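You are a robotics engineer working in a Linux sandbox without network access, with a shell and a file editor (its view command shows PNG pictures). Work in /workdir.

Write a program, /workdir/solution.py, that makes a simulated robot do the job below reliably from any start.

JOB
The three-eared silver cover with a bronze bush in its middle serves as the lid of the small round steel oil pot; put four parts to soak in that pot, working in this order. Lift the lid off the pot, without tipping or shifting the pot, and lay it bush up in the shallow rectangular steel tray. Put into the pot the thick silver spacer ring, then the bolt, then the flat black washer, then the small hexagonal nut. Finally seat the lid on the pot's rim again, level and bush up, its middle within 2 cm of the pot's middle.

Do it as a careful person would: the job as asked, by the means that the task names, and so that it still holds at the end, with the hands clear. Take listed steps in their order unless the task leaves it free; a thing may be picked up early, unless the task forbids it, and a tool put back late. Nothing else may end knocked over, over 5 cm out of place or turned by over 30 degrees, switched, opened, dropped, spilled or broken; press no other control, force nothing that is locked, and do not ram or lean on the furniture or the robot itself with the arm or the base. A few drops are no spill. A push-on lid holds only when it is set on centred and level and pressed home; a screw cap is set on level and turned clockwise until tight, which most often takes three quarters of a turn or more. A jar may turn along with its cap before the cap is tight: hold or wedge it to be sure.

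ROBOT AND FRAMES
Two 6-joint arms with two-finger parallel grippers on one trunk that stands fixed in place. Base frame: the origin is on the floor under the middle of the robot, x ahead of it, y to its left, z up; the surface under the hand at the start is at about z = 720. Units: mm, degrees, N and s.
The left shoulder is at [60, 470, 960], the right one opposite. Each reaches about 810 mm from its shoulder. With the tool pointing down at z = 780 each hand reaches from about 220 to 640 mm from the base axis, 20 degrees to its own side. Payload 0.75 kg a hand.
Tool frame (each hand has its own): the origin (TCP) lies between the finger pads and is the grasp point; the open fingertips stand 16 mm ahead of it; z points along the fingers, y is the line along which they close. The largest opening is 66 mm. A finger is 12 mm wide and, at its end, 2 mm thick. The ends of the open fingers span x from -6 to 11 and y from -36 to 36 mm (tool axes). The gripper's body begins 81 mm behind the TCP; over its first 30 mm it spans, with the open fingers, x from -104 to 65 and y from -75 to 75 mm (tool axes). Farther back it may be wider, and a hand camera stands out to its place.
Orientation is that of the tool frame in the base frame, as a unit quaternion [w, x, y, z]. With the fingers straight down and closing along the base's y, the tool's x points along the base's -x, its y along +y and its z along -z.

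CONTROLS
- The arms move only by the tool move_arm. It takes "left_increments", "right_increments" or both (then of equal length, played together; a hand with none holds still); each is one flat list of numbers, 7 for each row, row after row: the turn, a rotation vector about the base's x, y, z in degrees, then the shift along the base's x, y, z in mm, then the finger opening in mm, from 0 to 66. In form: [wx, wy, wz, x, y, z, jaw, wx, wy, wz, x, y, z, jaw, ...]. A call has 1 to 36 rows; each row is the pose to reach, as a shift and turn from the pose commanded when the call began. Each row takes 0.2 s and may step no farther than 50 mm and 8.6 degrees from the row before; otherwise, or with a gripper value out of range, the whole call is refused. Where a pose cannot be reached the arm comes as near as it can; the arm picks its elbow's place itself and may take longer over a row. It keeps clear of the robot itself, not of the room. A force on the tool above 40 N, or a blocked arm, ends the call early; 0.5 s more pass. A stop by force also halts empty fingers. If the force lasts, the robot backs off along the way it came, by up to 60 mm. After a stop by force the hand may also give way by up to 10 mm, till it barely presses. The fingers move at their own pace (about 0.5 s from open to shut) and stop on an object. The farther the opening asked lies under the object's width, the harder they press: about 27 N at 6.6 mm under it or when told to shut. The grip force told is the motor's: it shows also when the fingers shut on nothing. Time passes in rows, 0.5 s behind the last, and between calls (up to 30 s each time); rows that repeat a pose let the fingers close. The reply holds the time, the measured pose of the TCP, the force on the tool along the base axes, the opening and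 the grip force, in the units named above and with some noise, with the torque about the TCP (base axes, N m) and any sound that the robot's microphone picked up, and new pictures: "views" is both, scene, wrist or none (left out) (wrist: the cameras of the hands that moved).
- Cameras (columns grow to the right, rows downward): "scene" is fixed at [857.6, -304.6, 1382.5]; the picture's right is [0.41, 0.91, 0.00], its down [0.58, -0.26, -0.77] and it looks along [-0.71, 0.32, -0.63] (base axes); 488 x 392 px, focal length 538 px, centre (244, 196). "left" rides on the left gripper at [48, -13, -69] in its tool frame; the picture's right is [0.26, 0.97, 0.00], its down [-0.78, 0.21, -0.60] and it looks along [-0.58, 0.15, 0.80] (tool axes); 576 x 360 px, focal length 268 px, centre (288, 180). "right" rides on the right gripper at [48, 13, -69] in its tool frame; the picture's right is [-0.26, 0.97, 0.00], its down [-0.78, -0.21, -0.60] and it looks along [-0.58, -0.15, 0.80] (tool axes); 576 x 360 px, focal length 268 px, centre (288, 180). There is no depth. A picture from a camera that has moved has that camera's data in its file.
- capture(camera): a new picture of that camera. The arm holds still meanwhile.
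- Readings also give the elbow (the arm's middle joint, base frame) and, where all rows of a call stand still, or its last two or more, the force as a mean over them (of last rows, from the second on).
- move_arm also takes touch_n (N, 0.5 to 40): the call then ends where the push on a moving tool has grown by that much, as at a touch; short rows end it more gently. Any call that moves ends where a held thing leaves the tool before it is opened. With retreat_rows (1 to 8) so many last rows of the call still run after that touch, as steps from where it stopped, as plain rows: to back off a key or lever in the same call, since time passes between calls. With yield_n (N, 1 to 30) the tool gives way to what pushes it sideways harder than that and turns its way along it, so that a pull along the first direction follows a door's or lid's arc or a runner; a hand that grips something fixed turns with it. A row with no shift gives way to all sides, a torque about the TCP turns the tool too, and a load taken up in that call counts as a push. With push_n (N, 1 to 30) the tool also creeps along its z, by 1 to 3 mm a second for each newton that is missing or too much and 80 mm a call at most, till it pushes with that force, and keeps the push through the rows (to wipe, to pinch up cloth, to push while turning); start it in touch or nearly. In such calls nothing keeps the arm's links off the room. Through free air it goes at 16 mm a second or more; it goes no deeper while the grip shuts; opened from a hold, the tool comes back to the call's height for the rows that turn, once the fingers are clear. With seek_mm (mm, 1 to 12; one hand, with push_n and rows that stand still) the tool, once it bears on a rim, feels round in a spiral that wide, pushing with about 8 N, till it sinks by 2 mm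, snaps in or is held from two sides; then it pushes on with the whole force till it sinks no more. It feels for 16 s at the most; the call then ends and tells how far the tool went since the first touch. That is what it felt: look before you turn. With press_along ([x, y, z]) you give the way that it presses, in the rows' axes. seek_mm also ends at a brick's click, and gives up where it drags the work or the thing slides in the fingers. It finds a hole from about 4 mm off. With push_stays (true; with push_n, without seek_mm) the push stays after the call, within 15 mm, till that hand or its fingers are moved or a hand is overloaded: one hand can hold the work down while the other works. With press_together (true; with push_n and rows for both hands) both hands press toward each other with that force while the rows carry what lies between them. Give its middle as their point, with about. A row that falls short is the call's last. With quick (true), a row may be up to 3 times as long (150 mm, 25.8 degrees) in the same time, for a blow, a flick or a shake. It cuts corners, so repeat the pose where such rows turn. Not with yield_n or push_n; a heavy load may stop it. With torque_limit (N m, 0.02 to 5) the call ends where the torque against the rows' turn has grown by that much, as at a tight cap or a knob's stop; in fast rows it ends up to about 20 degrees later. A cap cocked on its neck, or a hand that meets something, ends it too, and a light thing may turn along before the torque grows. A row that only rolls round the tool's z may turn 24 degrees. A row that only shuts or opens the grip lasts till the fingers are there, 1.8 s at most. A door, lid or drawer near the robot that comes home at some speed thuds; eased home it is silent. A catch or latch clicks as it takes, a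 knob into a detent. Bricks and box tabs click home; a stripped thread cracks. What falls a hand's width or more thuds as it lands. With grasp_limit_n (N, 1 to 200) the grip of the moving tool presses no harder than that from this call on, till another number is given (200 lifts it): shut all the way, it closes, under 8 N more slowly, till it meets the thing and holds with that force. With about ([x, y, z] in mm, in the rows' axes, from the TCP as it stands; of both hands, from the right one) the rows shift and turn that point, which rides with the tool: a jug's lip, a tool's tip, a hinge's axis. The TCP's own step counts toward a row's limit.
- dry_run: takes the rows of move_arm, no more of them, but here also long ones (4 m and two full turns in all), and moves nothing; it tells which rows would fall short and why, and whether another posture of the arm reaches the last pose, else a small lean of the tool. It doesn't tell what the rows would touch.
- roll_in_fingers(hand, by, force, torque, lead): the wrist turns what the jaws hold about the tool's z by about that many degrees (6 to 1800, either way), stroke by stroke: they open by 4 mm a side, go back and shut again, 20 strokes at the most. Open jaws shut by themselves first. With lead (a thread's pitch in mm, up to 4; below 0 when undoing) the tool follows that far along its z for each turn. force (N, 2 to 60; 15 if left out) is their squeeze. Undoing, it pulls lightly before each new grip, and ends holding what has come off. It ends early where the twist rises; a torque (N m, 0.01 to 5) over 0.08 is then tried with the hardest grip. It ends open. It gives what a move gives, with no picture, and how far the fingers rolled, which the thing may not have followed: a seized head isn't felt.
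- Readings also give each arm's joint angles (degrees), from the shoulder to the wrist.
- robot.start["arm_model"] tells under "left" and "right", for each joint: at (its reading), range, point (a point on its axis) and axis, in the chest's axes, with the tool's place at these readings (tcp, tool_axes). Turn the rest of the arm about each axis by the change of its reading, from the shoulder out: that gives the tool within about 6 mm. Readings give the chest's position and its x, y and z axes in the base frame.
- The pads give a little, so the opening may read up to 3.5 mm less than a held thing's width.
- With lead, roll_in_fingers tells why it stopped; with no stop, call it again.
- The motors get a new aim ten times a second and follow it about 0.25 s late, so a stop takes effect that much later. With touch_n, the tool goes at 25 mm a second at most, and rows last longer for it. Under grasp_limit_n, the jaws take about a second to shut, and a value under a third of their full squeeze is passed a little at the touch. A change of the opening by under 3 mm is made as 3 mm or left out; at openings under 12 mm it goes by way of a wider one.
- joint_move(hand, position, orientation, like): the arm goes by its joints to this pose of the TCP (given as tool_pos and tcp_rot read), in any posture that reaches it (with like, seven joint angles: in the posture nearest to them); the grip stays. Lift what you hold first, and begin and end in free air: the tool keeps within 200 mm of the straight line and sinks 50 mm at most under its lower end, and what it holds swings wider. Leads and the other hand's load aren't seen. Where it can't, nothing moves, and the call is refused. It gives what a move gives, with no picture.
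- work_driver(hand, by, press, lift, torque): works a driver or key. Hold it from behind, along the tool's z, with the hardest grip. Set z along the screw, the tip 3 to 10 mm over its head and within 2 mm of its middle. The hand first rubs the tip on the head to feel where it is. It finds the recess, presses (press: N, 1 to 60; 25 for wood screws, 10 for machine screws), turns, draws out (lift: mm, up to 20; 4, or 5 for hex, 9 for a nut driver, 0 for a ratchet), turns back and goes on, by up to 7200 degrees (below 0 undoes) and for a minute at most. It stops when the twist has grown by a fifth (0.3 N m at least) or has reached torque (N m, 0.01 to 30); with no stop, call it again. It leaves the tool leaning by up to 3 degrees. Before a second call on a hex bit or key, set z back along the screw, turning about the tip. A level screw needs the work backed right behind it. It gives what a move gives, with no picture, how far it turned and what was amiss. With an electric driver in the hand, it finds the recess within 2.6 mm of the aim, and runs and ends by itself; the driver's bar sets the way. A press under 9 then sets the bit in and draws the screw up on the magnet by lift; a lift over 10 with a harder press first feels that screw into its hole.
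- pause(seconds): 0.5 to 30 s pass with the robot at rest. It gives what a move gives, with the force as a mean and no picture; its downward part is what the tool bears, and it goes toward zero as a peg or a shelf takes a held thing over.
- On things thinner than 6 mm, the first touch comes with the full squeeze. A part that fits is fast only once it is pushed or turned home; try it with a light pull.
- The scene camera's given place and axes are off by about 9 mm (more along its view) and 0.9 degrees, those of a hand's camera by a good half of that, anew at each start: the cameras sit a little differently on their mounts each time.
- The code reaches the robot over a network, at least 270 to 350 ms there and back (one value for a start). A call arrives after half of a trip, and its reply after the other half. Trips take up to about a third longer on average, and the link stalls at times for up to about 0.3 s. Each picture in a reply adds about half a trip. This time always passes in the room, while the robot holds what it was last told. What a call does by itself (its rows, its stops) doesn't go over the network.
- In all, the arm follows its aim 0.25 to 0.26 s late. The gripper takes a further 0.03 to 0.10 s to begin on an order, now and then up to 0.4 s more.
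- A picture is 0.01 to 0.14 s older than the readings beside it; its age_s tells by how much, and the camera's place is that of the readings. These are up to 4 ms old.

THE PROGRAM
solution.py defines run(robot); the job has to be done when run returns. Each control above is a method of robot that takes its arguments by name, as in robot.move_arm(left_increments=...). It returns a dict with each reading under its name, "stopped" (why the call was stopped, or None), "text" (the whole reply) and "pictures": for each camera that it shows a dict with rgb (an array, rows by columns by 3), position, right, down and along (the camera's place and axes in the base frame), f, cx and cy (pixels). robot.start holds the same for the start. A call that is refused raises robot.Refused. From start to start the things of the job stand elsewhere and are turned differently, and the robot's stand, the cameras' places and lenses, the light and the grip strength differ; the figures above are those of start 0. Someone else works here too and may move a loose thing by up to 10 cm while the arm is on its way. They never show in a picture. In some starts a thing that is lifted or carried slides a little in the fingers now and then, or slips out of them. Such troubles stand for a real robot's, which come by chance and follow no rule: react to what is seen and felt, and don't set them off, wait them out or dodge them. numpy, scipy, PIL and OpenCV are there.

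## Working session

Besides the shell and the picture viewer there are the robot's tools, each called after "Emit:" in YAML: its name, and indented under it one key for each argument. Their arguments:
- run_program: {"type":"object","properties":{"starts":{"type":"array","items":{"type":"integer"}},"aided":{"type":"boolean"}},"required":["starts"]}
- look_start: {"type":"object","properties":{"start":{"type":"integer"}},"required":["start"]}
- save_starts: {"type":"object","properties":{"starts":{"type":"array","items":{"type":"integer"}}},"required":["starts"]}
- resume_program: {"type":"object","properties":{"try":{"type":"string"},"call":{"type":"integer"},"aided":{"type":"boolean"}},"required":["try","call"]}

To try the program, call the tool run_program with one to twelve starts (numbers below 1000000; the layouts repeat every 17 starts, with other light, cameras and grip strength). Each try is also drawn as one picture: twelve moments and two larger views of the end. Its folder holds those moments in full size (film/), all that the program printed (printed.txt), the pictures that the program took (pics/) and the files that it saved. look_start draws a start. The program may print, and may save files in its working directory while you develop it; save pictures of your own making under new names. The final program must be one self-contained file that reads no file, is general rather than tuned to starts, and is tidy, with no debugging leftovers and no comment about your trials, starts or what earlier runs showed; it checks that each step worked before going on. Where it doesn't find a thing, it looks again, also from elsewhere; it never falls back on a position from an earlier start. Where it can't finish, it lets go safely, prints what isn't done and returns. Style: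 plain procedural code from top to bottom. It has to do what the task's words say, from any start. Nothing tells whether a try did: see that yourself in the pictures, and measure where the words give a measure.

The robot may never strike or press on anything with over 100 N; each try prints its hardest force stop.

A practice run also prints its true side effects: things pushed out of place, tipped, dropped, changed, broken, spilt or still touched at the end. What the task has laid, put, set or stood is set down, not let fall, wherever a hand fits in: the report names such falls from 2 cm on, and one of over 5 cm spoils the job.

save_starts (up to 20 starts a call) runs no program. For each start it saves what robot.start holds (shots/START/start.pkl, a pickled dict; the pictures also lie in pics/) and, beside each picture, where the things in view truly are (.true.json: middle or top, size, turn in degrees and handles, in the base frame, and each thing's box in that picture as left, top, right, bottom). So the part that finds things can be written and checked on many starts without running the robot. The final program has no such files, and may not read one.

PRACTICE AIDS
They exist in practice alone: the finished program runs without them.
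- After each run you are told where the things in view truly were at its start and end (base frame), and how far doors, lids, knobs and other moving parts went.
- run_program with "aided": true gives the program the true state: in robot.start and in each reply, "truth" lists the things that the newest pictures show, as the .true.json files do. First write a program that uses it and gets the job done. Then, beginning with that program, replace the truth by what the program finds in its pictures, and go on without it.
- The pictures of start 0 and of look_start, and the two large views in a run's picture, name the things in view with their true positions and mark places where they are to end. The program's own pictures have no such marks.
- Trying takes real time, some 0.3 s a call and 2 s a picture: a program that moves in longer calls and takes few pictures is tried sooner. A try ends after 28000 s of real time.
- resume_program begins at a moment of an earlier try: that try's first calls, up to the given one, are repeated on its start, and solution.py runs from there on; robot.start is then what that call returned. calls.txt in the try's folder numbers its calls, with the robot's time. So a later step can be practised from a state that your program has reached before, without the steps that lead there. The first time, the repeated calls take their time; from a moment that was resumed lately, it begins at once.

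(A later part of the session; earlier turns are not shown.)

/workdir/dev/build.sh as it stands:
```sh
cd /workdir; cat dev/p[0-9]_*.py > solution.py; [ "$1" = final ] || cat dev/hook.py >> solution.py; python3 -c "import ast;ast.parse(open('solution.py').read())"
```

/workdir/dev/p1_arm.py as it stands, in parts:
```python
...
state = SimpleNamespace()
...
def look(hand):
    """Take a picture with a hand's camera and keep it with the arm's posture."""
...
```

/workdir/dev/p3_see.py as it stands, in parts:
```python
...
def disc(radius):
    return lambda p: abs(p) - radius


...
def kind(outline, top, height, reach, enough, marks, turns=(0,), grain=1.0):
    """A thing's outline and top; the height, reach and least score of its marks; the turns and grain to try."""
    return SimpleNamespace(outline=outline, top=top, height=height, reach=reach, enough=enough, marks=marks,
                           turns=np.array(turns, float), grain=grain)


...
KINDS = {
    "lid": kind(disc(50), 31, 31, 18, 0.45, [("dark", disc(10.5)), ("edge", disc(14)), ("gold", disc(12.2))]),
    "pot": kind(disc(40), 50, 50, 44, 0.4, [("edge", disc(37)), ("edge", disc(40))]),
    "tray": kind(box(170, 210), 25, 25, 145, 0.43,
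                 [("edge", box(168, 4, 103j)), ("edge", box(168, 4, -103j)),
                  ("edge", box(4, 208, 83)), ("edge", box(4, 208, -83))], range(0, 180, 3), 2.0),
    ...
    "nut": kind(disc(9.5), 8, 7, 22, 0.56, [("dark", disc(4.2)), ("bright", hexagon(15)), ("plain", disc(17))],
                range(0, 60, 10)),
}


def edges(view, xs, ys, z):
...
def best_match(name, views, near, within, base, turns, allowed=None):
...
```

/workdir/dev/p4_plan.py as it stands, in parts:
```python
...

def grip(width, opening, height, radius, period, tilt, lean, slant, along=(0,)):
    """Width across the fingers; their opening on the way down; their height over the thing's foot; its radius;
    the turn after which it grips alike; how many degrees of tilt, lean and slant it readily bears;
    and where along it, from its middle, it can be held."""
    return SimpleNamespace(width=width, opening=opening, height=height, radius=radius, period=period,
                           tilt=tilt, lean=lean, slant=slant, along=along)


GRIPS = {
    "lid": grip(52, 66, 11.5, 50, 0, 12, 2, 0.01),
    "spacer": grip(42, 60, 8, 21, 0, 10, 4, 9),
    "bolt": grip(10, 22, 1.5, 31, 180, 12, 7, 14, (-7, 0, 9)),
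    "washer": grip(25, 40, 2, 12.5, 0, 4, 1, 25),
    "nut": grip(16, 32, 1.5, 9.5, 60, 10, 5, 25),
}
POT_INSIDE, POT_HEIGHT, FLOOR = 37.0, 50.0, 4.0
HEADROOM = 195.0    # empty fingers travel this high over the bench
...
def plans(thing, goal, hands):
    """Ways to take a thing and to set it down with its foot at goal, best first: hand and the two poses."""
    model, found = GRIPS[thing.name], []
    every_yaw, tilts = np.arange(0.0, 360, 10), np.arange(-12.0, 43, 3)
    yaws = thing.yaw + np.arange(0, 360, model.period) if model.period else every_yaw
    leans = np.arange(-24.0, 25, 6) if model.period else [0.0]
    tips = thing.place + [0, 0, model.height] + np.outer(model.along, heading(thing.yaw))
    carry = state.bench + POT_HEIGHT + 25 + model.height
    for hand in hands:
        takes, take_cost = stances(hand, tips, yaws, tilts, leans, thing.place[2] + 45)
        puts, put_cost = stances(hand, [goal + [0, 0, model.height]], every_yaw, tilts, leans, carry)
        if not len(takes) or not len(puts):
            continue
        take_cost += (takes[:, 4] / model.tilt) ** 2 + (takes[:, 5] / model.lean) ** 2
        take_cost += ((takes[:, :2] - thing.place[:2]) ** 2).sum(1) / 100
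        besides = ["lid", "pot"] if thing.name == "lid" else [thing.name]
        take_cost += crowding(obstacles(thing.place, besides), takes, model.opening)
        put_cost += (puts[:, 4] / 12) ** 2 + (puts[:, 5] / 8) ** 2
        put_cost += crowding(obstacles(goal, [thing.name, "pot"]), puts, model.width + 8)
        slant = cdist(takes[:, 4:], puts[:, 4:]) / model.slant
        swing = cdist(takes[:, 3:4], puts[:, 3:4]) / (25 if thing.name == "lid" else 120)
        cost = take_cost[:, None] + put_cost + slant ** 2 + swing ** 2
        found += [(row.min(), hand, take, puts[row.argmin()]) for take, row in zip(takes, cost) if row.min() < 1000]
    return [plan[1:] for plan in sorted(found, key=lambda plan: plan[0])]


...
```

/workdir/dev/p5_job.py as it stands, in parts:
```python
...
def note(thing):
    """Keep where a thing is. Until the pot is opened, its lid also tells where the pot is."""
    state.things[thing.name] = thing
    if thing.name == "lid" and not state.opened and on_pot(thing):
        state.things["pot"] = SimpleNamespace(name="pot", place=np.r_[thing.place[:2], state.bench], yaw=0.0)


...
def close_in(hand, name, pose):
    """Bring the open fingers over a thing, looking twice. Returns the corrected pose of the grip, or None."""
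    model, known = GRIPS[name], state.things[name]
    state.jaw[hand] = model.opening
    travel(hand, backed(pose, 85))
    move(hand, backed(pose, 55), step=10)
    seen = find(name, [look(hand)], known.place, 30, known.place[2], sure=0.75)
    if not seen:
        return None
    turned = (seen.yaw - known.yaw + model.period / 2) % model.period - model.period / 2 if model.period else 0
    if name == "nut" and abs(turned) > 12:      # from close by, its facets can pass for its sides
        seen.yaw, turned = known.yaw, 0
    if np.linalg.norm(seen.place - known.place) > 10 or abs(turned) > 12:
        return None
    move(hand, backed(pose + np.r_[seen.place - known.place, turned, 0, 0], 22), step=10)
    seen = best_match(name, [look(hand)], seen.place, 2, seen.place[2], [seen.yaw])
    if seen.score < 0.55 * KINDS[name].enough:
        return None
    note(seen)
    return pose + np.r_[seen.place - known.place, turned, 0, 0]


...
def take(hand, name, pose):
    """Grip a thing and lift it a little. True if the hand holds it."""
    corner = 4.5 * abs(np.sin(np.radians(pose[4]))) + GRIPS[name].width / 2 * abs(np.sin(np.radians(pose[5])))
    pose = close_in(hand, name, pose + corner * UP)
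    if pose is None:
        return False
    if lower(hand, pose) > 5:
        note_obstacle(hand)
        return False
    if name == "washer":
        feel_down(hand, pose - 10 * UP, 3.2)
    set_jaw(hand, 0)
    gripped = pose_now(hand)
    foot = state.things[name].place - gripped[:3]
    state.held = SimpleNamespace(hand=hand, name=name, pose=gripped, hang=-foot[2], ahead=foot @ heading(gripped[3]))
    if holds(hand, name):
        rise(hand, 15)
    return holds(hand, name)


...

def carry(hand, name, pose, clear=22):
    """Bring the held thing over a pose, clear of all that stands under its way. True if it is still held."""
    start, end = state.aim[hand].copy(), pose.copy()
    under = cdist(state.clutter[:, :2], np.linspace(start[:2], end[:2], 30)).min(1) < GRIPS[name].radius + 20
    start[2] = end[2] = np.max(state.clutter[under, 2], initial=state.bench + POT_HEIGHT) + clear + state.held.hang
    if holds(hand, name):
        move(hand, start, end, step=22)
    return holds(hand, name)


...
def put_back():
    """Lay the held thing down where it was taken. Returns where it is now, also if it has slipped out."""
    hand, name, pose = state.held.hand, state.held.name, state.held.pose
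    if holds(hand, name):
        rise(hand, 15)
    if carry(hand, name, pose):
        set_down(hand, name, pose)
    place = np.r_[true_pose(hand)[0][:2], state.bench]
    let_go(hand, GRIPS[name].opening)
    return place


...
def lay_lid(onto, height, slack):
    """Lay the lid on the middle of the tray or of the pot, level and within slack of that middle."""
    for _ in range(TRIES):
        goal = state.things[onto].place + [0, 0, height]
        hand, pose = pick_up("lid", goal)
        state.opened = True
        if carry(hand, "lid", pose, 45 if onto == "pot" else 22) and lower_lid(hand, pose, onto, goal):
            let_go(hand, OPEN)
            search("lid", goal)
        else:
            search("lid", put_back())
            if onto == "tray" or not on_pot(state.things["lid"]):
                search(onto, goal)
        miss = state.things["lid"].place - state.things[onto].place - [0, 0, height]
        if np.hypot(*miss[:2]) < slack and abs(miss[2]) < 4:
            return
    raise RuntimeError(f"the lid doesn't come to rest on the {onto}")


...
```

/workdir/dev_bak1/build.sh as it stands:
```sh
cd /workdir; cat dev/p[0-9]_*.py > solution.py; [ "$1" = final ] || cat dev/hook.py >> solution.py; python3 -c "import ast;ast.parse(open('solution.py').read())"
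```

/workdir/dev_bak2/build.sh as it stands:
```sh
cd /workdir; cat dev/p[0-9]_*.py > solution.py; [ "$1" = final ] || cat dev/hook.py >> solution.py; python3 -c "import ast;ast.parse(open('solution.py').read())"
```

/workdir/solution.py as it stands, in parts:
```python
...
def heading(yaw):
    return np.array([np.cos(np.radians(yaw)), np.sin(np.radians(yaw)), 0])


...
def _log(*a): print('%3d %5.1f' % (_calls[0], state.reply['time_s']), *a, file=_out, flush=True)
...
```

```bash
cd /workdir && python3 - <<'E'
def sub(f,a,b):
    s=open(f).read(); assert s.count(a)==1,(f,a,s.count(a)); open(f,'w').write(s.replace(a,b))
p3,p4,p5='dev/p3_see.py','dev/p4_plan.py','dev/p5_job.py'
sub(p3,'''                range(0, 60, 10)),
''','''                range(0, 60, 10)),
    # from close by, the nut mirrors the dark gripper
    "near nut": kind(disc(9.5), 8, 7, 22, 0.85, [("dark", disc(4.2)), ("edge", disc(8.5)), ("plain", disc(17))]),
''')
sub(p5,'''    seen = best_match(name, [look(hand)], seen.place, 2, seen.place[2], [seen.yaw])
    if seen.score < 0.55 * KINDS[name].enough:
        return None
    note(seen)
''','''    close = best_match("near nut" if name == "nut" else name, [look(hand)], seen.place, 2, seen.place[2], [seen.yaw])
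    if close.score < 0.55 * KINDS[close.name].enough:
        return None
    seen.place = close.place
    note(seen)
''')
sub(p5,'''    if name == "washer":
        feel_down''','''    if GRIPS[name].height < 3:
        feel_down''')
sub(p4,'"lid": grip(52, 66, 11.5,','"lid": grip(52, 66, 9.5,')
sub(p5,'''def carry(hand, name, pose, clear=22):
    """Bring the held thing over a pose, clear of all that stands under its way. True if it is still held."""
''','''def carry(hand, name, pose, clear=None):
    """Bring the held thing over a pose, clear of all that stands under its way. True if it is still held."""
    clear = clear or 12 + GRIPS[name].radius    # enough for a part that swivels in the fingers
''')
sub(p5,"    if carry(hand, name, pose):\n        set_down","    if carry(hand, name, pose, 25 if name == \"lid\" else None):\n        set_down")
sub(p5,'45 if onto == "pot" else 22','45 if onto == "pot" else 25')
sub(p4,"carry = state.bench + POT_HEIGHT + 25 + model.height","carry = state.bench + POT_HEIGHT + model.clear + model.height")
E
grep -n "carry" dev/p*.py
```

```text
dev/p1_arm.py:115:    """Turn and shift that carry a pose as it is read into the pose as it truly is."""
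dev/p4_plan.py:135:    carry = state.bench + POT_HEIGHT + model.clear + model.height
dev/p4_plan.py:138:        puts, put_cost = stances(hand, [goal + [0, 0, model.height]], every_yaw, tilts, leans, carry)
dev/p5_job.py:217:def carry(hand, name, pose, clear=None):
dev/p5_job.py:239:    if carry(hand, name, pose, 25 if name == "lid" else None):
dev/p5_job.py:262:        if carry(hand, "lid", pose, 45 if onto == "pot" else 25) and lower_lid(hand, pose, onto, goal):
dev/p5_job.py:319:        lowered = carry(hand, name, pose) and lower_into_pot(hand, name, pose)
```

```bash
cd /workdir && python3 - <<'E'
def sub(f,a,b):
    s=open(f).read(); assert s.count(a)==1,(f,a,s.count(a)); open(f,'w').write(s.replace(a,b))
p3,p4,p5='dev/p3_see.py','dev/p4_plan.py','dev/p5_job.py'
s=open(p4).read()
a=s.index('def grip('); b=s.index('POT_INSIDE, POT_HEIGHT')
s=s[:a]+'''def grip(width, opening, height, radius, clear, period, tilt, lean, slant, along=(0,)):
    """Width across the fingers; their opening on the way down; their height over the thing's foot; its radius;
    the room to keep under it, in case it swivels in the fingers; the turn after which it grips alike;
    how many degrees of tilt, lean and slant it readily bears; and where along it it can be held."""
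    return SimpleNamespace(width=width, opening=opening, height=height, radius=radius, clear=clear, period=period,
                           tilt=tilt, lean=lean, slant=slant, along=along)


GRIPS = {
    "lid": grip(52, 66, 9.5, 50, 25, 0, 12, 2, 0.01),
    "spacer": grip(42, 60, 8, 21, 30, 0, 10, 4, 9),
    "bolt": grip(10, 22, 1.5, 31, 45, 180, 12, 7, 14, (-7, 0, 9)),
    "washer": grip(25, 40, 2, 12.5, 25, 0, 4, 1, 25),
    "nut": grip(16, 32, 1.5, 9.5, 22, 60, 10, 5, 25),
}
'''+s[b:]
open(p4,'w').write(s)
sub(p5,'''def carry(hand, name, pose, clear=None):
    """Bring the held thing over a pose, clear of all that stands under its way. True if it is still held."""
    clear = clear or 12 + GRIPS[name].radius    # enough for a part that swivels in the fingers
''','''def carry(hand, name, pose, extra=0):
    """Bring the held thing over a pose, clear of all that stands under its way. True if it is still held."""
''')
sub(p5,'''    start[2] = end[2] = np.max(state.clutter[under, 2], initial=state.bench + POT_HEIGHT) + clear + state.held.hang
''','''    highest = np.max(state.clutter[under, 2], initial=state.bench + POT_HEIGHT)
    start[2] = end[2] = highest + GRIPS[name].clear + extra + state.held.hang
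''')
sub(p5,"carry(hand, name, pose, 25 if name == \"lid\" else None)","carry(hand, name, pose)")
sub(p5,'45 if onto == "pot" else 25','20 if onto == "pot" else 0')
E
bash dev/build.sh && python3 -c "import solution" && grep -n "truth bolt" runs/018_start{69,86,38}/trace.txt | cut -c1-120 | head -30
```

```text
runs/018_start69/trace.txt:114:123 283.0    truth bolt [474.0, -226.0, 745.0] yaw 62.0 tilt 1 
runs/018_start69/trace.txt:117:124 284.8    truth bolt [406.0, 2.0, 800.0] yaw 56.0 tilt 12 
runs/018_start69/trace.txt:122:126 290.5    truth bolt [402.0, 0.0, 784.0] yaw 56.0 tilt 13 
runs/018_start69/trace.txt:124:127 293.1    truth bolt [402.0, -2.0, 779.0] yaw 56.0 tilt 13 
runs/018_start69/trace.txt:126:128 294.5    truth bolt [402.0, -2.0, 777.0] yaw 56.0 tilt 12 
runs/018_start69/trace.txt:128:129 296.0    truth bolt [402.0, -1.0, 775.0] yaw 56.0 tilt 12 
runs/018_start69/trace.txt:130:130 297.4    truth bolt [402.0, 0.0, 771.0] yaw 56.0 tilt 12 
runs/018_start69/trace.txt:132:131 299.1    truth bolt [402.0, -1.0, 764.0] yaw 56.0 tilt 12 
runs/018_start69/trace.txt:134:132 300.7    truth bolt [402.0, -2.0, 761.0] yaw 56.0 tilt 12 
runs/018_start69/trace.txt:136:133 302.2    truth bolt [401.0, -3.0, 755.0] yaw 56.0 tilt 13 
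runs/018_start69/trace.txt:138:134 303.6    truth bolt [403.0, 0.0, 754.0] yaw 56.0 tilt 12 
runs/018_start69/trace.txt:140:135 305.1    truth bolt [403.0, -2.0, 750.0] yaw 56.0 tilt 12 
runs/018_start69/trace.txt:145:138 309.1    truth bolt [404.0, -2.0, 746.0] yaw 55.0 tilt 24 
runs/018_start69/trace.txt:187:169 365.9    truth bolt [405.0, 0.0, 746.0] yaw 55.0 tilt 25 
runs/018_start86/trace.txt:112:126 304.4    truth bolt [473.0, -225.0, 742.0] yaw 61.0 tilt 1 
runs/018_start86/trace.txt:115:127 306.4    truth bolt [396.0, 0.0, 800.0] yaw 156.0 tilt 10 
runs/018_start86/trace.txt:120:129 312.6    truth bolt [402.0, 1.0, 781.0] yaw 157.0 tilt 10 
runs/018_start86/trace.txt:122:130 315.3    truth bolt [403.0, 1.0, 778.0] yaw 156.0 tilt 10 
runs/018_start86/trace.txt:124:131 316.8    truth bolt [403.0, 1.0, 772.0] yaw 156.0 tilt 10 
runs/018_start86/trace.txt:126:132 318.3    truth bolt [404.0, 2.0, 768.0] yaw 156.0 tilt 10 
runs/018_start86/trace.txt:129:134 321.3    truth bolt [403.0, -1.0, 760.0] yaw 156.0 tilt 10 
runs/018_start86/trace.txt:131:135 322.8    truth bolt [404.0, -1.0, 758.0] yaw 156.0 tilt 10 
runs/018_start86/trace.txt:133:136 324.3    truth bolt [404.0, 1.0, 755.0] yaw 156.0 tilt 10 
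runs/018_start86/trace.txt:135:137 325.8    truth bolt [404.0, 1.0, 752.0] yaw 156.0 tilt 10 
runs/018_start86/trace.txt:139:139 328.7    truth bolt [404.0, 0.0, 747.0] yaw 157.0 tilt 13 
runs/018_start86/trace.txt:186:174 402.2    truth bolt [404.0, 0.0, 747.0] yaw 157.0 tilt 12 
runs/018_start86/trace.txt:233:210 481.9    truth bolt [406.0, 4.0, 747.0] yaw 156.0 tilt 4 
runs/018_start86/trace.txt:238:212 484.7    truth bolt [407.0, 3.0, 747.0] yaw 156.0 tilt 12 
runs/018_start38/trace.txt:106:125 301.1    truth bolt [249.0, -168.0, 743.0] yaw -143.0 tilt 1 
runs/018_start38/trace.txt:109:126 302.9    truth bolt [398.0, -94.0, 801.0] yaw -101.0 tilt 6 
```

```bash
cd /workdir && cat > dev/stale.py <<'E'

# ---- development only: pretend that things were moved, by spoiling what the program knows
_rng = np.random.default_rng()
_pick_up, _count = pick_up, {}
def _off():
    return heading(_rng.uniform(0, 360)) * _rng.choice([14, 25, 45, 70, 100])
def pick_up(name, goal):
    key = name + ('2' if 'nut' not in state.things else '')
    n = _count[key] = _count.get(key, 0) + 1
    def spoil(*names):
        for _ in range(99):
            d = _off()
            if all(240 < state.things[k].place[0] + d[0] < max(470, state.things[k].place[0]) for k in names): break
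        for k in names: state.things[k].place = state.things[k].place + d
        _log('SPOIL', names, d)
        return d
    if key == 'lid' and n == 1:
        spoil('lid', 'pot'); goal += spoil('tray')
    if key in ('spacer', 'nut') and n == 1: goal += spoil('pot')
    if key == 'lid2' and n == 1:
        spoil('lid'); goal += spoil('pot')
    return _pick_up(name, goal)
E
bash dev/build.sh && cat dev/stale.py >> solution.py && python3 -c "import solution"
```

```text
(no output)
```

Emit:
run_program:
  starts: [53,56,57,60,64,66]
  aided: true

```text
start 53: the program ran to its end; ended at 1189 s after 512 calls; force stops 0; side effects: none; picture: runs/019_start53/film.png
truly, at the start (base frame, mm): bearing end cover middle [347.0, 0.0, 780.0], turned -90.0 degrees; steel drip tray top [287.0, 180.0, 723.0], turned -90.0 degrees; steel spacer middle [464.0, -62.0, 728.0], turned 50.0 degrees; assembly oil pot middle [347.0, 0.0, 745.0], turned -90.0 degrees; bolt middle [394.0, -272.0, 729.0], turned -15.0 degrees; black steel washer middle [261.0, 1.0, 721.0], turned -18.0 degrees; nut middle [303.0, -68.0, 724.0], turned -39.0 degrees; bronze bush middle [347.0, 0.0, 791.0], slid to 0.0 (shut 0.0, open 11.0); steel drip tray middle [287.0, 180.0, 732.0], turned -90.0 degrees; red air valve middle [546.0, 120.0, 794.0], turned to 90.0 degrees (shut 0.0, open 90.0); black clamp lever middle [530.0, -21.0, 794.0], turned to 0.0 degrees (shut 0.0, open 90.0); taper roller bearing middle [457.0, 320.0, 735.0], turned 0.0 degrees; bearing outer ring middle [552.0, 318.0, 732.0], turned -90.0 degrees; taper roller bearing middle [457.0, 400.0, 735.0], turned -30.0 degrees; gauge power key middle [578.0, -380.0, 855.0], slid to -0.0 (shut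 0.0, open 2.0); gauge lifting lever middle [595.0, -424.0, 858.0], turned to -0.0 degrees (shut 0.0, open 60.0)
truly, at the end (base frame, mm): bearing end cover middle [345.0, 1.0, 780.0], turned -80.0 degrees; steel drip tray top [287.0, 180.0, 723.0], turned -90.0 degrees; assembly oil pot middle [347.0, -1.0, 745.0], turned -90.0 degrees; gauge power key middle [578.0, -380.0, 855.0], slid to -0.0 (shut 0.0, open 2.0); taper roller bearing middle [457.0, 320.0, 735.0], turned 0.0 degrees; taper roller bearing middle [457.0, 400.0, 735.0], turned -30.0 degrees; steel drip tray middle [287.0, 180.0, 732.0], turned -90.0 degrees; gauge lifting lever middle [595.0, -424.0, 858.0], turned to -0.0 degrees (shut 0.0, open 60.0); gauge plunger middle [590.0, -380.0, 801.0], slid to -0.0 (shut 0.0, open 37.0); blue parts tray middle [507.0, 440.0, 729.0], turned -90.0 degrees; bearing outer ring middle [552.0, 318.0, 732.0], turned -90.0 degrees; red air valve middle [546.0, 120.0, 794.0], turned to 90.0 degrees (shut 0.0, open 90.0); bronze bush middle [345.0, 1.0, 791.0], slid to 0.0 (shut 0.0, open 11.0); black clamp lever middle [530.0, -21.0, 794.0], turned to 0.0 degrees (shut 0.0, open 90.0)
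truly, parts that move: bronze bush slides from 0 (shut) to 11 (open) mm: 0 at the start, 0 to 0 on the way, 0 at the end; red air valve turns from 0 (shut) to 90 (open) degrees: 90 at the start, 90 to 90 on the way, 90 at the end; black clamp lever turns from 0 (shut) to 90 (open) degrees: 0 at the start, 0 to 0 on the way, 0 at the end; gauge power key slides from 0 (shut) to 2 (open) mm: -0 at the start, -0 to -0 on the way, -0 at the end; gauge lifting lever turns from 0 (shut) to 60 (open) degrees: -0 at the start, -0 to -0 on the way, -0 at the end; gauge plunger slides from 0 (shut) to 37 (open) mm: -0 at the start, -0 to -0 on the way, -0 at the end; bolts drawer slides from 0 (shut) to 360 (open) mm: 0 at the start, 0 to 0 on the way, 0 at the end; plugs drawer slides from 0 (shut) to 360 (open) mm: 0 at the start, 0 to 0 on the way, 0 at the end
The four parts are in the pot and the lid is back on it.

start 56: the program ran to its end; ended at 921 s after 429 calls; force stops 0; side effects: none; picture: runs/019_start56/film.png
truly, at the start (base frame, mm): bearing end cover middle [400.0, -50.0, 780.0], turned -90.0 degrees; steel drip tray top [413.0, 115.0, 723.0], turned 90.0 degrees; steel spacer middle [337.0, -269.0, 728.0], turned -81.0 degrees; assembly oil pot middle [400.0, -50.0, 745.0], turned -90.0 degrees; bolt middle [269.0, -332.0, 729.0], turned 179.0 degrees; black steel washer middle [256.0, -268.0, 721.0], turned -46.0 degrees; nut middle [309.0, -67.0, 724.0], turned -131.0 degrees; bronze bush middle [400.0, -50.0, 791.0], slid to 0.0 (shut 0.0, open 11.0); steel drip tray middle [413.0, 115.0, 732.0], turned 90.0 degrees; black clamp lever middle [580.0, -71.0, 794.0], turned to 0.0 degrees (shut 0.0, open 90.0); red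 air valve middle [596.0, 70.0, 794.0], turned to 90.0 degrees (shut 0.0, open 90.0); gauge power key middle [628.0, -430.0, 855.0], slid to -0.0 (shut 0.0, open 2.0); gauge lifting lever middle [645.0, -474.0, 858.0], turned to -0.0 degrees (shut 0.0, open 60.0); gauge plunger middle [640.0, -430.0, 801.0], slid to -0.0 (shut 0.0, open 37.0); taper roller bearing middle [510.0, 270.0, 735.0], turned 0.0 degrees; bearing outer ring middle [605.0, 268.0, 732.0], turned -90.0 degrees
truly, at the end (base frame, mm): bearing end cover middle [398.0, -47.0, 780.0], turned -83.0 degrees; steel drip tray top [413.0, 115.0, 723.0], turned 90.0 degrees; assembly oil pot middle [400.0, -50.0, 745.0], turned -90.0 degrees; bolt middle [404.0, -49.0, 747.0], turned -151.0 degrees; black steel washer middle [389.0, -30.0, 735.0], turned -8.0 degrees; taper roller bearing middle [510.0, 350.0, 735.0], turned -30.0 degrees; taper roller bearing middle [510.0, 270.0, 735.0], turned 0.0 degrees; gauge power key middle [628.0, -430.0, 855.0], slid to -0.0 (shut 0.0, open 2.0); bronze bush middle [398.0, -47.0, 791.0], slid to 0.0 (shut 0.0, open 11.0); steel drip tray middle [413.0, 115.0, 732.0], turned 90.0 degrees; blue parts tray middle [560.0, 390.0, 729.0], turned -90.0 degrees; gauge lifting lever middle [645.0, -474.0, 858.0], turned to -0.0 degrees (shut 0.0, open 60.0); gauge plunger middle [640.0, -430.0, 801.0], slid to -0.0 (shut 0.0, open 37.0); bearing outer ring middle [605.0, 268.0, 732.0], turned -90.0 degrees; black clamp lever middle [580.0, -71.0, 794.0], turned to 0.0 degrees (shut 0.0, open 90.0); red air valve middle [596.0, 70.0, 794.0], turned to 90.0 degrees (shut 0.0, open 90.0)
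truly, parts that move: bronze bush slides from 0 (shut) to 11 (open) mm: 0 at the start, 0 to 0 on the way, 0 at the end; black clamp lever turns from 0 (shut) to 90 (open) degrees: 0 at the start, 0 to 0 on the way, 0 at the end; red air valve turns from 0 (shut) to 90 (open) degrees: 90 at the start, 90 to 90 on the way, 90 at the end; gauge power key slides from 0 (shut) to 2 (open) mm: -0 at the start, -0 to -0 on the way, -0 at the end; gauge lifting lever turns from 0 (shut) to 60 (open) degrees: -0 at the start, -0 to -0 on the way, -0 at the end; gauge plunger slides from 0 (shut) to 37 (open) mm: -0 at the start, -0 to -0 on the way, -0 at the end; bolts drawer slides from 0 (shut) to 360 (open) mm: 0 at the start, 0 to 0 on the way, 0 at the end; plugs drawer slides from 0 (shut) to 360 (open) mm: 0 at the start, 0 to 0 on the way, 0 at the end
The four parts are in the pot and the lid is back on it.

start 57: the program ran to its end; ended at 1021 s after 437 calls; force stops 0; side effects: none; picture: runs/019_start57/film.png
truly, at the start (base frame, mm): bearing end cover middle [400.0, -25.0, 780.0], turned -90.0 degrees; steel drip tray top [312.0, 297.0, 723.0], turned -155.0 degrees; steel spacer middle [338.0, -146.0, 728.0], turned -140.0 degrees; assembly oil pot middle [400.0, -25.0, 745.0], turned -90.0 degrees; bolt middle [381.0, -338.0, 729.0], turned 72.0 degrees; black steel washer middle [268.0, -85.0, 721.0], turned 139.0 degrees; nut middle [356.0, 40.0, 724.0], turned 79.0 degrees; bronze bush middle [400.0, -25.0, 791.0], slid to 0.0 (shut 0.0, open 11.0); gauge power key middle [578.0, -380.0, 855.0], slid to -0.0 (shut 0.0, open 2.0); red air valve middle [546.0, 120.0, 794.0], turned to 90.0 degrees (shut 0.0, open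 90.0); black clamp lever middle [530.0, -21.0, 794.0], turned to 0.0 degrees (shut 0.0, open 90.0); gauge plunger middle [590.0, -380.0, 801.0], slid to -0.0 (shut 0.0, open 37.0); gauge lifting lever middle [595.0, -424.0, 858.0], turned to -0.0 degrees (shut 0.0, open 60.0); steel drip tray middle [312.0, 297.0, 732.0], turned -155.0 degrees; taper roller bearing middle [510.0, 295.0, 735.0], turned 0.0 degrees; taper roller bearing middle [510.0, 375.0, 735.0], turned -30.0 degrees
truly, at the end (base frame, mm): bearing end cover middle [400.0, -23.0, 780.0], turned -84.0 degrees; steel drip tray top [312.0, 297.0, 723.0], turned -155.0 degrees; assembly oil pot middle [400.0, -25.0, 745.0], turned -90.0 degrees; bolt middle [401.0, -19.0, 747.0], turned 88.0 degrees; steel drip tray middle [312.0, 297.0, 732.0], turned -155.0 degrees; gauge power key middle [578.0, -380.0, 855.0], slid to -0.0 (shut 0.0, open 2.0); gauge lifting lever middle [595.0, -424.0, 858.0], turned to -0.0 degrees (shut 0.0, open 60.0); taper roller bearing middle [510.0, 295.0, 735.0], turned 0.0 degrees; taper roller bearing middle [510.0, 375.0, 735.0], turned -30.0 degrees; gauge plunger middle [590.0, -380.0, 801.0], slid to -0.0 (shut 0.0, open 37.0); red air valve middle [546.0, 120.0, 794.0], turned to 90.0 degrees (shut 0.0, open 90.0); blue parts tray middle [560.0, 415.0, 729.0], turned -90.0 degrees; bronze bush middle [400.0, -23.0, 791.0], slid to 0.0 (shut 0.0, open 11.0); bearing outer ring middle [605.0, 293.0, 732.0], turned -90.0 degrees; bearing outer ring middle [605.0, 373.0, 732.0], turned -90.0 degrees; black clamp lever middle [530.0, -21.0, 794.0], turned to 0.0 degrees (shut 0.0, open 90.0)
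truly, parts that move: bronze bush slides from 0 (shut) to 11 (open) mm: 0 at the start, 0 to 0 on the way, 0 at the end; gauge power key slides from 0 (shut) to 2 (open) mm: -0 at the start, -0 to -0 on the way, -0 at the end; red air valve turns from 0 (shut) to 90 (open) degrees: 90 at the start, 90 to 90 on the way, 90 at the end; black clamp lever turns from 0 (shut) to 90 (open) degrees: 0 at the start, 0 to 0 on the way, 0 at the end; gauge plunger slides from 0 (shut) to 37 (open) mm: -0 at the start, -0 to -0 on the way, -0 at the end; gauge lifting lever turns from 0 (shut) to 60 (open) degrees: -0 at the start, -0 to -0 on the way, -0 at the end; bolts drawer slides from 0 (shut) to 360 (open) mm: 0 at the start, 0 to 0 on the way, 0 at the end; plugs drawer slides from 0 (shut) to 360 (open) mm: 0 at the start, 0 to 0 on the way, 0 at the end
The four parts are in the pot and the lid is back on it.

start 60: the program ran to its end; ended at 1050 s after 455 calls; force stops 1, the hardest at 40 N; side effects: none; picture: runs/019_start60/film.png
truly, at the start (base frame, mm): bearing end cover middle [400.0, -61.0, 780.0], turned -90.0 degrees; steel drip tray top [290.0, 119.0, 723.0], turned -109.0 degrees; steel spacer middle [353.0, -157.0, 728.0], turned 48.0 degrees; assembly oil pot middle [400.0, -61.0, 745.0], turned -90.0 degrees; bolt middle [379.0, -245.0, 729.0], turned 67.0 degrees; black steel washer middle [280.0, -286.0, 721.0], turned 22.0 degrees; nut middle [275.0, -97.0, 724.0], turned -141.0 degrees; bronze bush middle [400.0, -61.0, 791.0], slid to 0.0 (shut 0.0, open 11.0); black clamp lever middle [530.0, -21.0, 794.0], turned to 0.0 degrees (shut 0.0, open 90.0); steel drip tray middle [290.0, 119.0, 732.0], turned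 -109.0 degrees; red air valve middle [546.0, 120.0, 794.0], turned to 90.0 degrees (shut 0.0, open 90.0); gauge power key middle [578.0, -380.0, 855.0], slid to -0.0 (shut 0.0, open 2.0); gauge lifting lever middle [595.0, -424.0, 858.0], turned to -0.0 degrees (shut 0.0, open 60.0); gauge plunger middle [590.0, -380.0, 801.0], slid to -0.0 (shut 0.0, open 37.0); bearing outer ring middle [605.0, 257.0, 732.0], turned -90.0 degrees
truly, at the end (base frame, mm): bearing end cover middle [405.0, -55.0, 780.0], turned -94.0 degrees; steel drip tray top [290.0, 119.0, 723.0], turned -109.0 degrees; assembly oil pot middle [400.0, -61.0, 745.0], turned -90.0 degrees; bolt middle [401.0, -60.0, 747.0], turned 90.0 degrees; black steel washer middle [400.0, -60.0, 751.0], turned 51.0 degrees; nut middle [401.0, -62.0, 756.0], turned -150.0 degrees; gauge power key middle [578.0, -380.0, 855.0], slid to -0.0 (shut 0.0, open 2.0); gauge lifting lever middle [595.0, -424.0, 858.0], turned to -0.0 degrees (shut 0.0, open 60.0); gauge plunger middle [590.0, -380.0, 801.0], slid to -0.0 (shut 0.0, open 37.0); steel drip tray middle [290.0, 119.0, 732.0], turned -109.0 degrees; bronze bush middle [405.0, -55.0, 791.0], slid to 0.0 (shut 0.0, open 11.0); blue parts tray middle [560.0, 379.0, 729.0], turned -90.0 degrees; red air valve middle [546.0, 120.0, 794.0], turned to 90.0 degrees (shut 0.0, open 90.0); black clamp lever middle [530.0, -21.0, 794.0], turned to 0.0 degrees (shut 0.0, open 90.0)
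truly, parts that move: bronze bush slides from 0 (shut) to 11 (open) mm: 0 at the start, 0 to 0 on the way, 0 at the end; black clamp lever turns from 0 (shut) to 90 (open) degrees: 0 at the start, 0 to 0 on the way, 0 at the end; red air valve turns from 0 (shut) to 90 (open) degrees: 90 at the start, 90 to 90 on the way, 90 at the end; gauge power key slides from 0 (shut) to 2 (open) mm: -0 at the start, -0 to -0 on the way, -0 at the end; gauge lifting lever turns from 0 (shut) to 60 (open) degrees: -0 at the start, -0 to -0 on the way, -0 at the end; gauge plunger slides from 0 (shut) to 37 (open) mm: -0 at the start, -0 to -0 on the way, -0 at the end; bolts drawer slides from 0 (shut) to 360 (open) mm: 0 at the start, 0 to 0 on the way, 0 at the end; plugs drawer slides from 0 (shut) to 360 (open) mm: 0 at the start, 0 to 0 on the way, 0 at the end
The four parts are in the pot and the lid is back on it.

start 64: the program ran to its end; ended at 1215 s after 533 calls; force stops 0; side effects: none; picture: runs/019_start64/film.png
truly, at the start (base frame, mm): bearing end cover middle [529.0, 34.0, 780.0], turned -135.0 degrees; steel drip tray top [558.0, 227.0, 723.0], turned 56.0 degrees; steel spacer middle [407.0, -95.0, 728.0], turned -144.0 degrees; assembly oil pot middle [529.0, 34.0, 745.0], turned -135.0 degrees; bolt middle [342.0, -153.0, 729.0], turned -102.0 degrees; black steel washer middle [411.0, 15.0, 721.0], turned -48.0 degrees; nut middle [450.0, 129.0, 724.0], turned -81.0 degrees; gauge power key middle [423.0, -324.0, 855.0], slid to -0.0 (shut 0.0, open 2.0); bronze bush middle [529.0, 34.0, 791.0], slid to 0.0 (shut 0.0, open 11.0); gauge lifting lever middle [404.0, -367.0, 858.0], turned to -0.0 degrees (shut 0.0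, open 60.0); gauge plunger middle [431.0, -332.0, 801.0], slid to -0.0 (shut 0.0, open 37.0); steel drip tray middle [558.0, 227.0, 732.0], turned 56.0 degrees; black clamp lever middle [643.0, -36.0, 794.0], turned to 0.0 degrees (shut 0.0, open 90.0); bolts drawer middle [294.0, -110.0, 597.0], slid to 0.0 (shut 0.0, open 360.0)
truly, at the end (base frame, mm): bearing end cover middle [536.0, 33.0, 780.0], turned -142.0 degrees; steel drip tray top [558.0, 227.0, 723.0], turned 56.0 degrees; assembly oil pot middle [530.0, 35.0, 745.0], turned -136.0 degrees; gauge lifting lever middle [404.0, -367.0, 858.0], turned to -0.0 degrees (shut 0.0, open 60.0); gauge power key middle [423.0, -324.0, 855.0], slid to -0.0 (shut 0.0, open 2.0); gauge plunger middle [431.0, -332.0, 801.0], slid to -0.0 (shut 0.0, open 37.0); steel drip tray middle [558.0, 227.0, 732.0], turned 56.0 degrees; bronze bush middle [536.0, 33.0, 791.0], slid to 0.0 (shut 0.0, open 11.0); red degreaser wick tin middle [615.0, -516.0, 744.0], turned -135.0 degrees
truly, parts that move: gauge power key slides from 0 (shut) to 2 (open) mm: -0 at the start, -0 to -0 on the way, -0 at the end; bronze bush slides from 0 (shut) to 11 (open) mm: 0 at the start, 0 to 0 on the way, 0 at the end; gauge lifting lever turns from 0 (shut) to 60 (open) degrees: -0 at the start, -0 to -0 on the way, -0 at the end; gauge plunger slides from 0 (shut) to 37 (open) mm: -0 at the start, -0 to -0 on the way, -0 at the end; black clamp lever turns from 0 (shut) to 90 (open) degrees: 0 at the start, 0 to 0 on the way, 0 at the end; bolts drawer slides from 0 (shut) to 360 (open) mm: 0 at the start, 0 to 0 on the way, 0 at the end; red air valve turns from 0 (shut) to 90 (open) degrees: 90 at the start, 90 to 90 on the way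, 90 at the end; plugs drawer slides from 0 (shut) to 360 (open) mm: 0 at the start, 0 to 0 on the way, 0 at the end
The four parts are in the pot and the lid is back on it.

start 66: the program ran to its end; ended at 981 s after 440 calls; force stops 0; side effects: none; picture: runs/019_start66/film.png
truly, at the start (base frame, mm): bearing end cover middle [350.0, 0.0, 780.0], turned -90.0 degrees; steel drip tray top [347.0, 146.0, 723.0], turned 89.0 degrees; steel spacer middle [354.0, -89.0, 728.0], turned 14.0 degrees; assembly oil pot middle [350.0, 0.0, 745.0], turned -90.0 degrees; bolt middle [292.0, -258.0, 729.0], turned -140.0 degrees; black steel washer middle [255.0, -137.0, 721.0], turned 156.0 degrees; nut middle [285.0, -25.0, 724.0], turned 177.0 degrees; gauge power key middle [578.0, -380.0, 855.0], slid to -0.0 (shut 0.0, open 2.0); gauge lifting lever middle [595.0, -424.0, 858.0], turned to -0.0 degrees (shut 0.0, open 60.0); gauge plunger middle [590.0, -380.0, 801.0], slid to -0.0 (shut 0.0, open 37.0); bronze bush middle [350.0, 0.0, 791.0], slid to 0.0 (shut 0.0, open 11.0); steel drip tray middle [347.0, 146.0, 732.0], turned 89.0 degrees; black clamp lever middle [530.0, -21.0, 794.0], turned to 0.0 degrees (shut 0.0, open 90.0); red air valve middle [546.0, 120.0, 794.0], turned to 90.0 degrees (shut 0.0, open 90.0)
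truly, at the end (base frame, mm): bearing end cover middle [351.0, 0.0, 780.0], turned -82.0 degrees; steel drip tray top [347.0, 146.0, 723.0], turned 89.0 degrees; assembly oil pot middle [351.0, 0.0, 745.0], turned -90.0 degrees; bolt middle [359.0, -4.0, 745.0], turned -148.0 degrees; gauge power key middle [578.0, -380.0, 855.0], slid to -0.0 (shut 0.0, open 2.0); gauge lifting lever middle [595.0, -424.0, 858.0], turned to -0.0 degrees (shut 0.0, open 60.0); steel drip tray middle [347.0, 146.0, 732.0], turned 89.0 degrees; gauge plunger middle [590.0, -380.0, 801.0], slid to -0.0 (shut 0.0, open 37.0); blue parts tray middle [510.0, 440.0, 729.0], turned -90.0 degrees; red air valve middle [546.0, 120.0, 794.0], turned to 90.0 degrees (shut 0.0, open 90.0); bronze bush middle [351.0, 0.0, 791.0], slid to 0.0 (shut 0.0, open 11.0); black clamp lever middle [530.0, -21.0, 794.0], turned to 0.0 degrees (shut 0.0, open 90.0)
truly, parts that move: gauge power key slides from 0 (shut) to 2 (open) mm: -0 at the start, -0 to -0 on the way, -0 at the end; gauge lifting lever turns from 0 (shut) to 60 (open) degrees: -0 at the start, -0 to -0 on the way, -0 at the end; gauge plunger slides from 0 (shut) to 37 (open) mm: -0 at the start, -0 to -0 on the way, -0 at the end; bronze bush slides from 0 (shut) to 11 (open) mm: 0 at the start, 0 to 0 on the way, 0 at the end; black clamp lever turns from 0 (shut) to 90 (open) degrees: 0 at the start, 0 to 0 on the way, 0 at the end; red air valve turns from 0 (shut) to 90 (open) degrees: 90 at the start, 90 to 90 on the way, 90 at the end; plugs drawer slides from 0 (shut) to 360 (open) mm: 0 at the start, 0 to 0 on the way, 0 at the end; bolts drawer slides from 0 (shut) to 360 (open) mm: 0 at the start, 0 to 0 on the way, 0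 at the end
The four parts are in the pot and the lid is back on it.
```

```bash
cd /workdir; bash dev/build.sh final; cp solution.py good_v2.py; python3 dev/audit.py 019 | grep -v "close_in.*None\|take .*lid.*False\|lower_into_pot.*False" | cut -c1-150; grep -h "SPOIL\|still_there\|seek .*False\|gained" runs/019_start5[37]/trace.txt | cut -c1-110
```

```text
53    lid off 3 dz 0 tilt 0 | s r2 z732 fall 18 | b r3 z747 fall 2 | w r3 z748 fall 3 | n r14 z748 fall 8 | slips 1 t 1181.2
       75 206.0 still_there tray view -> False 
      428 981.4 still_there pot view -> False 
      464 1070.0    MOVED bearing end cover [286.0, 172.0, 734.0] yaw -79.0 tilt 0 from [286.0, 173.0, 746.0], hand 94 away
      464 1070.0 STOP stopped in row 7 (left hand): the held thing left the tool; the commanded pose is now the measured one
56    lid off 4 dz 0 tilt 0 | s r1 z732 fall 20 | b r4 z747 fall 2 | w r23 z735 fall 16 | n r27 z736 fall 20 | slips 1 t 914.2 
      342 712.5 still_there pot view -> False 
      378 792.0    MOVED bearing end cover [396.0, 110.0, 734.0] yaw -85.0 tilt 0 from [395.0, 109.0, 744.0], hand 83 away
      378 792.0 STOP stopped in row 5 (left hand): the held thing left the tool; the commanded pose is now the measured one
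57    lid off 2 dz 0 tilt 0 | s r6 z732 fall 24 | b r6 z747 fall 2 | w r10 z747 fall 4 | n r28 z732 fall 25 | slips 0 t 1014.7
       75 206.3 still_there tray view -> False 
      380 873.5 still_there pot view -> False 
60    lid off 8 dz 0 tilt 0 | s r3 z732 fall 21 | b r1 z747 fall 2 | w r1 z751 fall 0 | n r1 z756 fall 0 | slips 0 t 1043.1
       75 206.4 still_there tray view -> False 
      249 584.1 STOP stopped in row 4 (right hand): the force on the tool passed its limit at 40 N (the readings are from after the stop); th
      398 906.6 still_there pot view -> False 
64    lid off 6 dz 0 tilt 0 | s r16 z732 fall 23 | b r12 z729 fall 22 | w r12 z741 fall 4 | n r11 z746 fall 3 | slips 3 t 1209.0
       73 191.7 still_there tray view -> False 
      131 321.4    MOVED steel spacer [436.0, -45.0, 728.0] yaw -144.0 tilt 0 from [407.0, -95.0, 728.0], hand 67 away
      132 323.7    MOVED steel spacer [438.0, -41.0, 728.0] yaw -144.0 tilt 0 from [436.0, -45.0, 728.0], hand 74 away
      132 323.7 take left spacer [411.7 -98.3 725.8 -60.   27.    0. ] -> False 
      235 549.2    MOVED bolt [332.0, -250.0, 728.0] yaw -94.0 tilt 60 from [341.0, -153.0, 744.0], hand 88 away
      235 549.2 STOP stopped in row 7 (right hand): the held thing left the tool; the commanded pose is now the measured one
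      265 620.8    MOVED bolt [278.0, -279.0, 728.0] yaw 133.0 tilt 60 from [333.0, -250.0, 744.0], hand 88 away
      265 620.8 STOP stopped in row 8 (right hand): the held thing left the tool; the commanded pose is now the measured one
      295 692.0    MOVED bolt [219.0, -252.0, 726.0] yaw -139.0 tilt 120 from [281.0, -278.0, 743.0], hand 93 away
      295 692.0 STOP stopped in row 9 (right hand): the held thing left the tool; the commanded pose is now the measured one
      482 1094.6 still_there pot view -> False 
66    lid off 0 dz 0 tilt 0 | s r1 z732 fall 22 | b r9 z745 fall 30 | w r13 z741 fall 10 | n r9 z747 fall 7 | slips 0 t 974.2 
       75 202.3 still_there tray view -> False 
      181 423.9    MOVED steel spacer [420.0, -81.0, 728.0] yaw 22.0 tilt 0 from [355.0, -88.0, 728.0], hand 67 away
      182 426.1    MOVED steel spacer [448.0, -78.0, 728.0] yaw 23.0 tilt 0 from [420.0, -81.0, 728.0], hand 93 away
      182 426.1 take right spacer [355.1 -88.7 725.8  60.    0.    0. ] -> False 
      384 843.4 still_there pot view -> False 
 44  98.4 SPOIL ('lid', 'pot') [12.7 -5.9  0. ]
 44  98.4 SPOIL ('tray',) [60.7 34.9  0. ]
 75 206.0 still_there tray view -> False 
155 389.5 still_there tray view -> True 
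174 428.7 SPOIL ('pot',) [-68.2  15.8   0. ]
215 522.1 gained [2] [2] -> False 
254 609.4 gained [2] [2] -> True 
293 692.3 gained [2] [2] -> True 
327 754.7 gained [2] [2] -> True 
331 762.5 SPOIL ('pot',) [ -1.5 -13.9   0. ]
359 824.7 gained [2] [2] -> True 
397 903.1 gained [2] [2] -> True 
397 903.1 SPOIL ('lid',) [ -6.8 -99.8   0. ]
397 903.1 SPOIL ('pot',) [ 34.8 -28.5   0. ]
428 981.4 still_there pot view -> False 
496 1150.2 still_there pot view -> True 
 44  97.3 SPOIL ('lid', 'pot') [-36.2 -59.9   0. ]
 44  97.3 SPOIL ('tray',) [-12.  -43.4   0. ]
 75 206.3 still_there tray view -> False 
113 304.3 still_there tray view -> True 
134 353.9 SPOIL ('pot',) [-13.5  21.    0. ]
171 429.8 gained [2] [2] -> True 
206 497.8 gained [2] [2] -> True 
244 574.8 gained [2] [2] -> True 
279 639.4 gained [2] [2] -> True 
283 647.3 SPOIL ('pot',) [13.  -5.2  0. ]
312 718.0 gained [2] [2] -> True 
349 801.0 gained [2] [2] -> True 
349 801.0 SPOIL ('lid',) [25.  -0.1  0. ]
349 801.0 SPOIL ('pot',) [ 9.4 10.3  0. ]
380 873.5 still_there pot view -> False 
420 977.8 still_there pot view -> True 
```

```bash
cd /workdir && grep -n -B5 -A3 STOP runs/019_start60/trace.txt | cut -c1-150; echo; awk '/close_in right bolt/{f=1} f{print} /soak bolt/{exit}' runs/019_start66/trace.txt | cut -c1-150
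```

```text
262-244 576.6 find washer [1] [ 284.7 -286.8  720.3] 30 720.3 -> washer[ 283.9 -288.2  720.3] y0 s0.73 
263-246 579.8 look right close_in view 65
264-246 579.8 close_in right washer [ 284.7 -286.8  722.3   60.     0.     0. ] -> [ 283.3 -288.6  722.3   60.     0.     0. ] 
265-247 582.6 lower right [ 283.3 -288.6  722.3   60.     0.     0. ] -> -0.2 miss [-1.3 -0.3 -0.2] w 40.0 F [-3. -2.  8.]
266-248 584.1 lower right [ 283.3 -288.6  718.8   60.     0.     0. ] -> 3.0 miss [-1.1 -0.3  3. ] w 39.7 F [-8. -7. 19.]
267:249 584.1 STOP stopped in row 4 (right hand): the force on the tool passed its limit at 40 N (the readings are from after the stop); the commanded
268-249 586.0 lower right [ 283.3 -288.6  715.6   60.     0.     0. ] -> 6.2 miss [-1.  -0.4  6.2] w 39.4 F [2. 2. 4.]
269-249 586.0 feel_down right [ 283.3 -288.6  712.3   60.     0.     0. ] 3.2 -> True miss [-1.  -0.4  6.2] w 39.4 F [2. 2. 4.]
270-251 588.7 set_jaw right 0 -> None miss [-0.8 -0.5  6.3] w 23.5 F [2. 2. 0.]

230 515.4 close_in right bolt [ 291.3 -259.2  719.5   40.5   -3.     0. ] -> [ 286.3 -264.3  719.5   40.5   -3.     0. ] 
231 518.1 lower right [ 286.3 -264.3  719.5   40.5   -3.     0. ] -> 1.2 miss [-1.6 -1.1  1.2] w 21.8 F [-3.  0. 13.]
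232 519.6 lower right [ 286.3 -264.3  717.    40.5   -3.     0. ] -> 3.5 miss [-1.1 -1.1  3.5] w 21.6 F [-18. -16.  30.]
232 519.6 feel_down right [ 286.3 -264.3  709.5   40.5   -3.     0. ] 3.2 -> True miss [-1.1 -1.1  3.5] w 21.6 F [-18. -16.  30.]
234 520.6    truth bolt [294.0, -257.0, 729.0] yaw -140.0 tilt 1 
234 522.2 set_jaw right 0 -> None miss [ 1.3 -1.2  4. ] w 8.4 F [2. 1. 3.]
235 522.2    truth bolt [296.0, -258.0, 742.0] yaw -140.0 tilt 1 
235 524.0 rise right 15 -> None miss [ 1.3  0.  -2.8] w 8.4 F [  9.   7. -11.]
235 524.0 take right bolt [ 291.3 -259.2  719.3   40.5   -3.     0. ] -> True 
236 524.0    truth bolt [357.0, 3.0, 824.0] yaw -150.0 tilt 3 
236 530.4 carry right bolt [350.1  -1.5 739.3  30.    0.    0. ] -> True miss [-0.2 -1.9 -1. ] w 8.4 F [-14. -23.  -1.]
237 530.4 look right lower_into_pot view 68
237 530.4 find pot [1] [350.1  -1.5 717.8] 25 717.8 -> pot[350.2  -1.5 717.8] y0 s0.38 
237 530.4 seat_in_pot view [350.1  -1.5 739.3  30.    0.    0. ] -> [350.4  -1.4 730.   30.    0.    0. ] 
238 530.4    truth bolt [356.0, 5.0, 783.0] yaw -150.0 tilt 3 
238 533.7 lower right [350.4  -1.4 774.   30.    0.    0. ] -> -0.8 miss [-0.3 -0.  -0.8] w 8.4 F [-2. -6.  4.]
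239 533.7    truth bolt [357.0, 7.0, 779.0] yaw -150.0 tilt 3 
239 535.1 lower right [350.4  -1.4 769.3  30.    0.    0. ] -> -0.3 miss [-0.1  1.2 -0.3] w 8.4 F [-2. -2. -3.]
240 535.1    truth bolt [357.0, 6.0, 777.0] yaw -150.0 tilt 3 
240 536.5 lower right [350.4  -1.4 765.3  30.    0.    0. ] -> 2.3 miss [0.  1.  2.3] w 8.4 F [ -9. -15.   4.]
241 536.5    truth bolt [356.0, 7.0, 776.0] yaw -151.0 tilt 6 
241 538.1 lower right [350.4  -1.4 761.4  30.    0.    0. ] -> 4.4 miss [0.1 1.2 4.4] w 8.4 F [-12. -20.   6.]
242 538.1    truth bolt [357.0, 8.0, 775.0] yaw -151.0 tilt 10 
242 539.8 lower right [350.4  -1.4 757.5  30.    0.    0. ] -> 6.7 miss [0.5 2.8 6.7] w 8.4 F [3. 6. 9.]
242 539.8 feel_down right [350.4  -1.4 730.   30.    0.    0. ] -> True miss [0.5 2.8 6.7] w 8.4 F [3. 6. 9.]
242 539.8 lower_into_pot right bolt [350.1  -1.5 739.3  30.    0.    0. ] -> True 
244 540.8    truth bolt [358.0, -5.0, 745.0] yaw -149.0 tilt 105 
244 542.8 set_jaw right 14 -> None miss [0.2 2.6 6.9] w 14.3 F [-1.  1.  0.]
245 545.7 rise right 50 -> None miss [0.4 1.6 2.2] w 14.3 F [ 4.  6. -7.]
247 549.8 look right look_round view 69
249 553.5 look right look_round view 70
249 553.5 find pot [2] [350.2  -1.5 717.8] 12 717.8 -> pot[350.3  -1.3 717.8] y0 s0.70 
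249 553.5 gained [2] [2] -> True 
249 553.5 soak bolt -> None 
```

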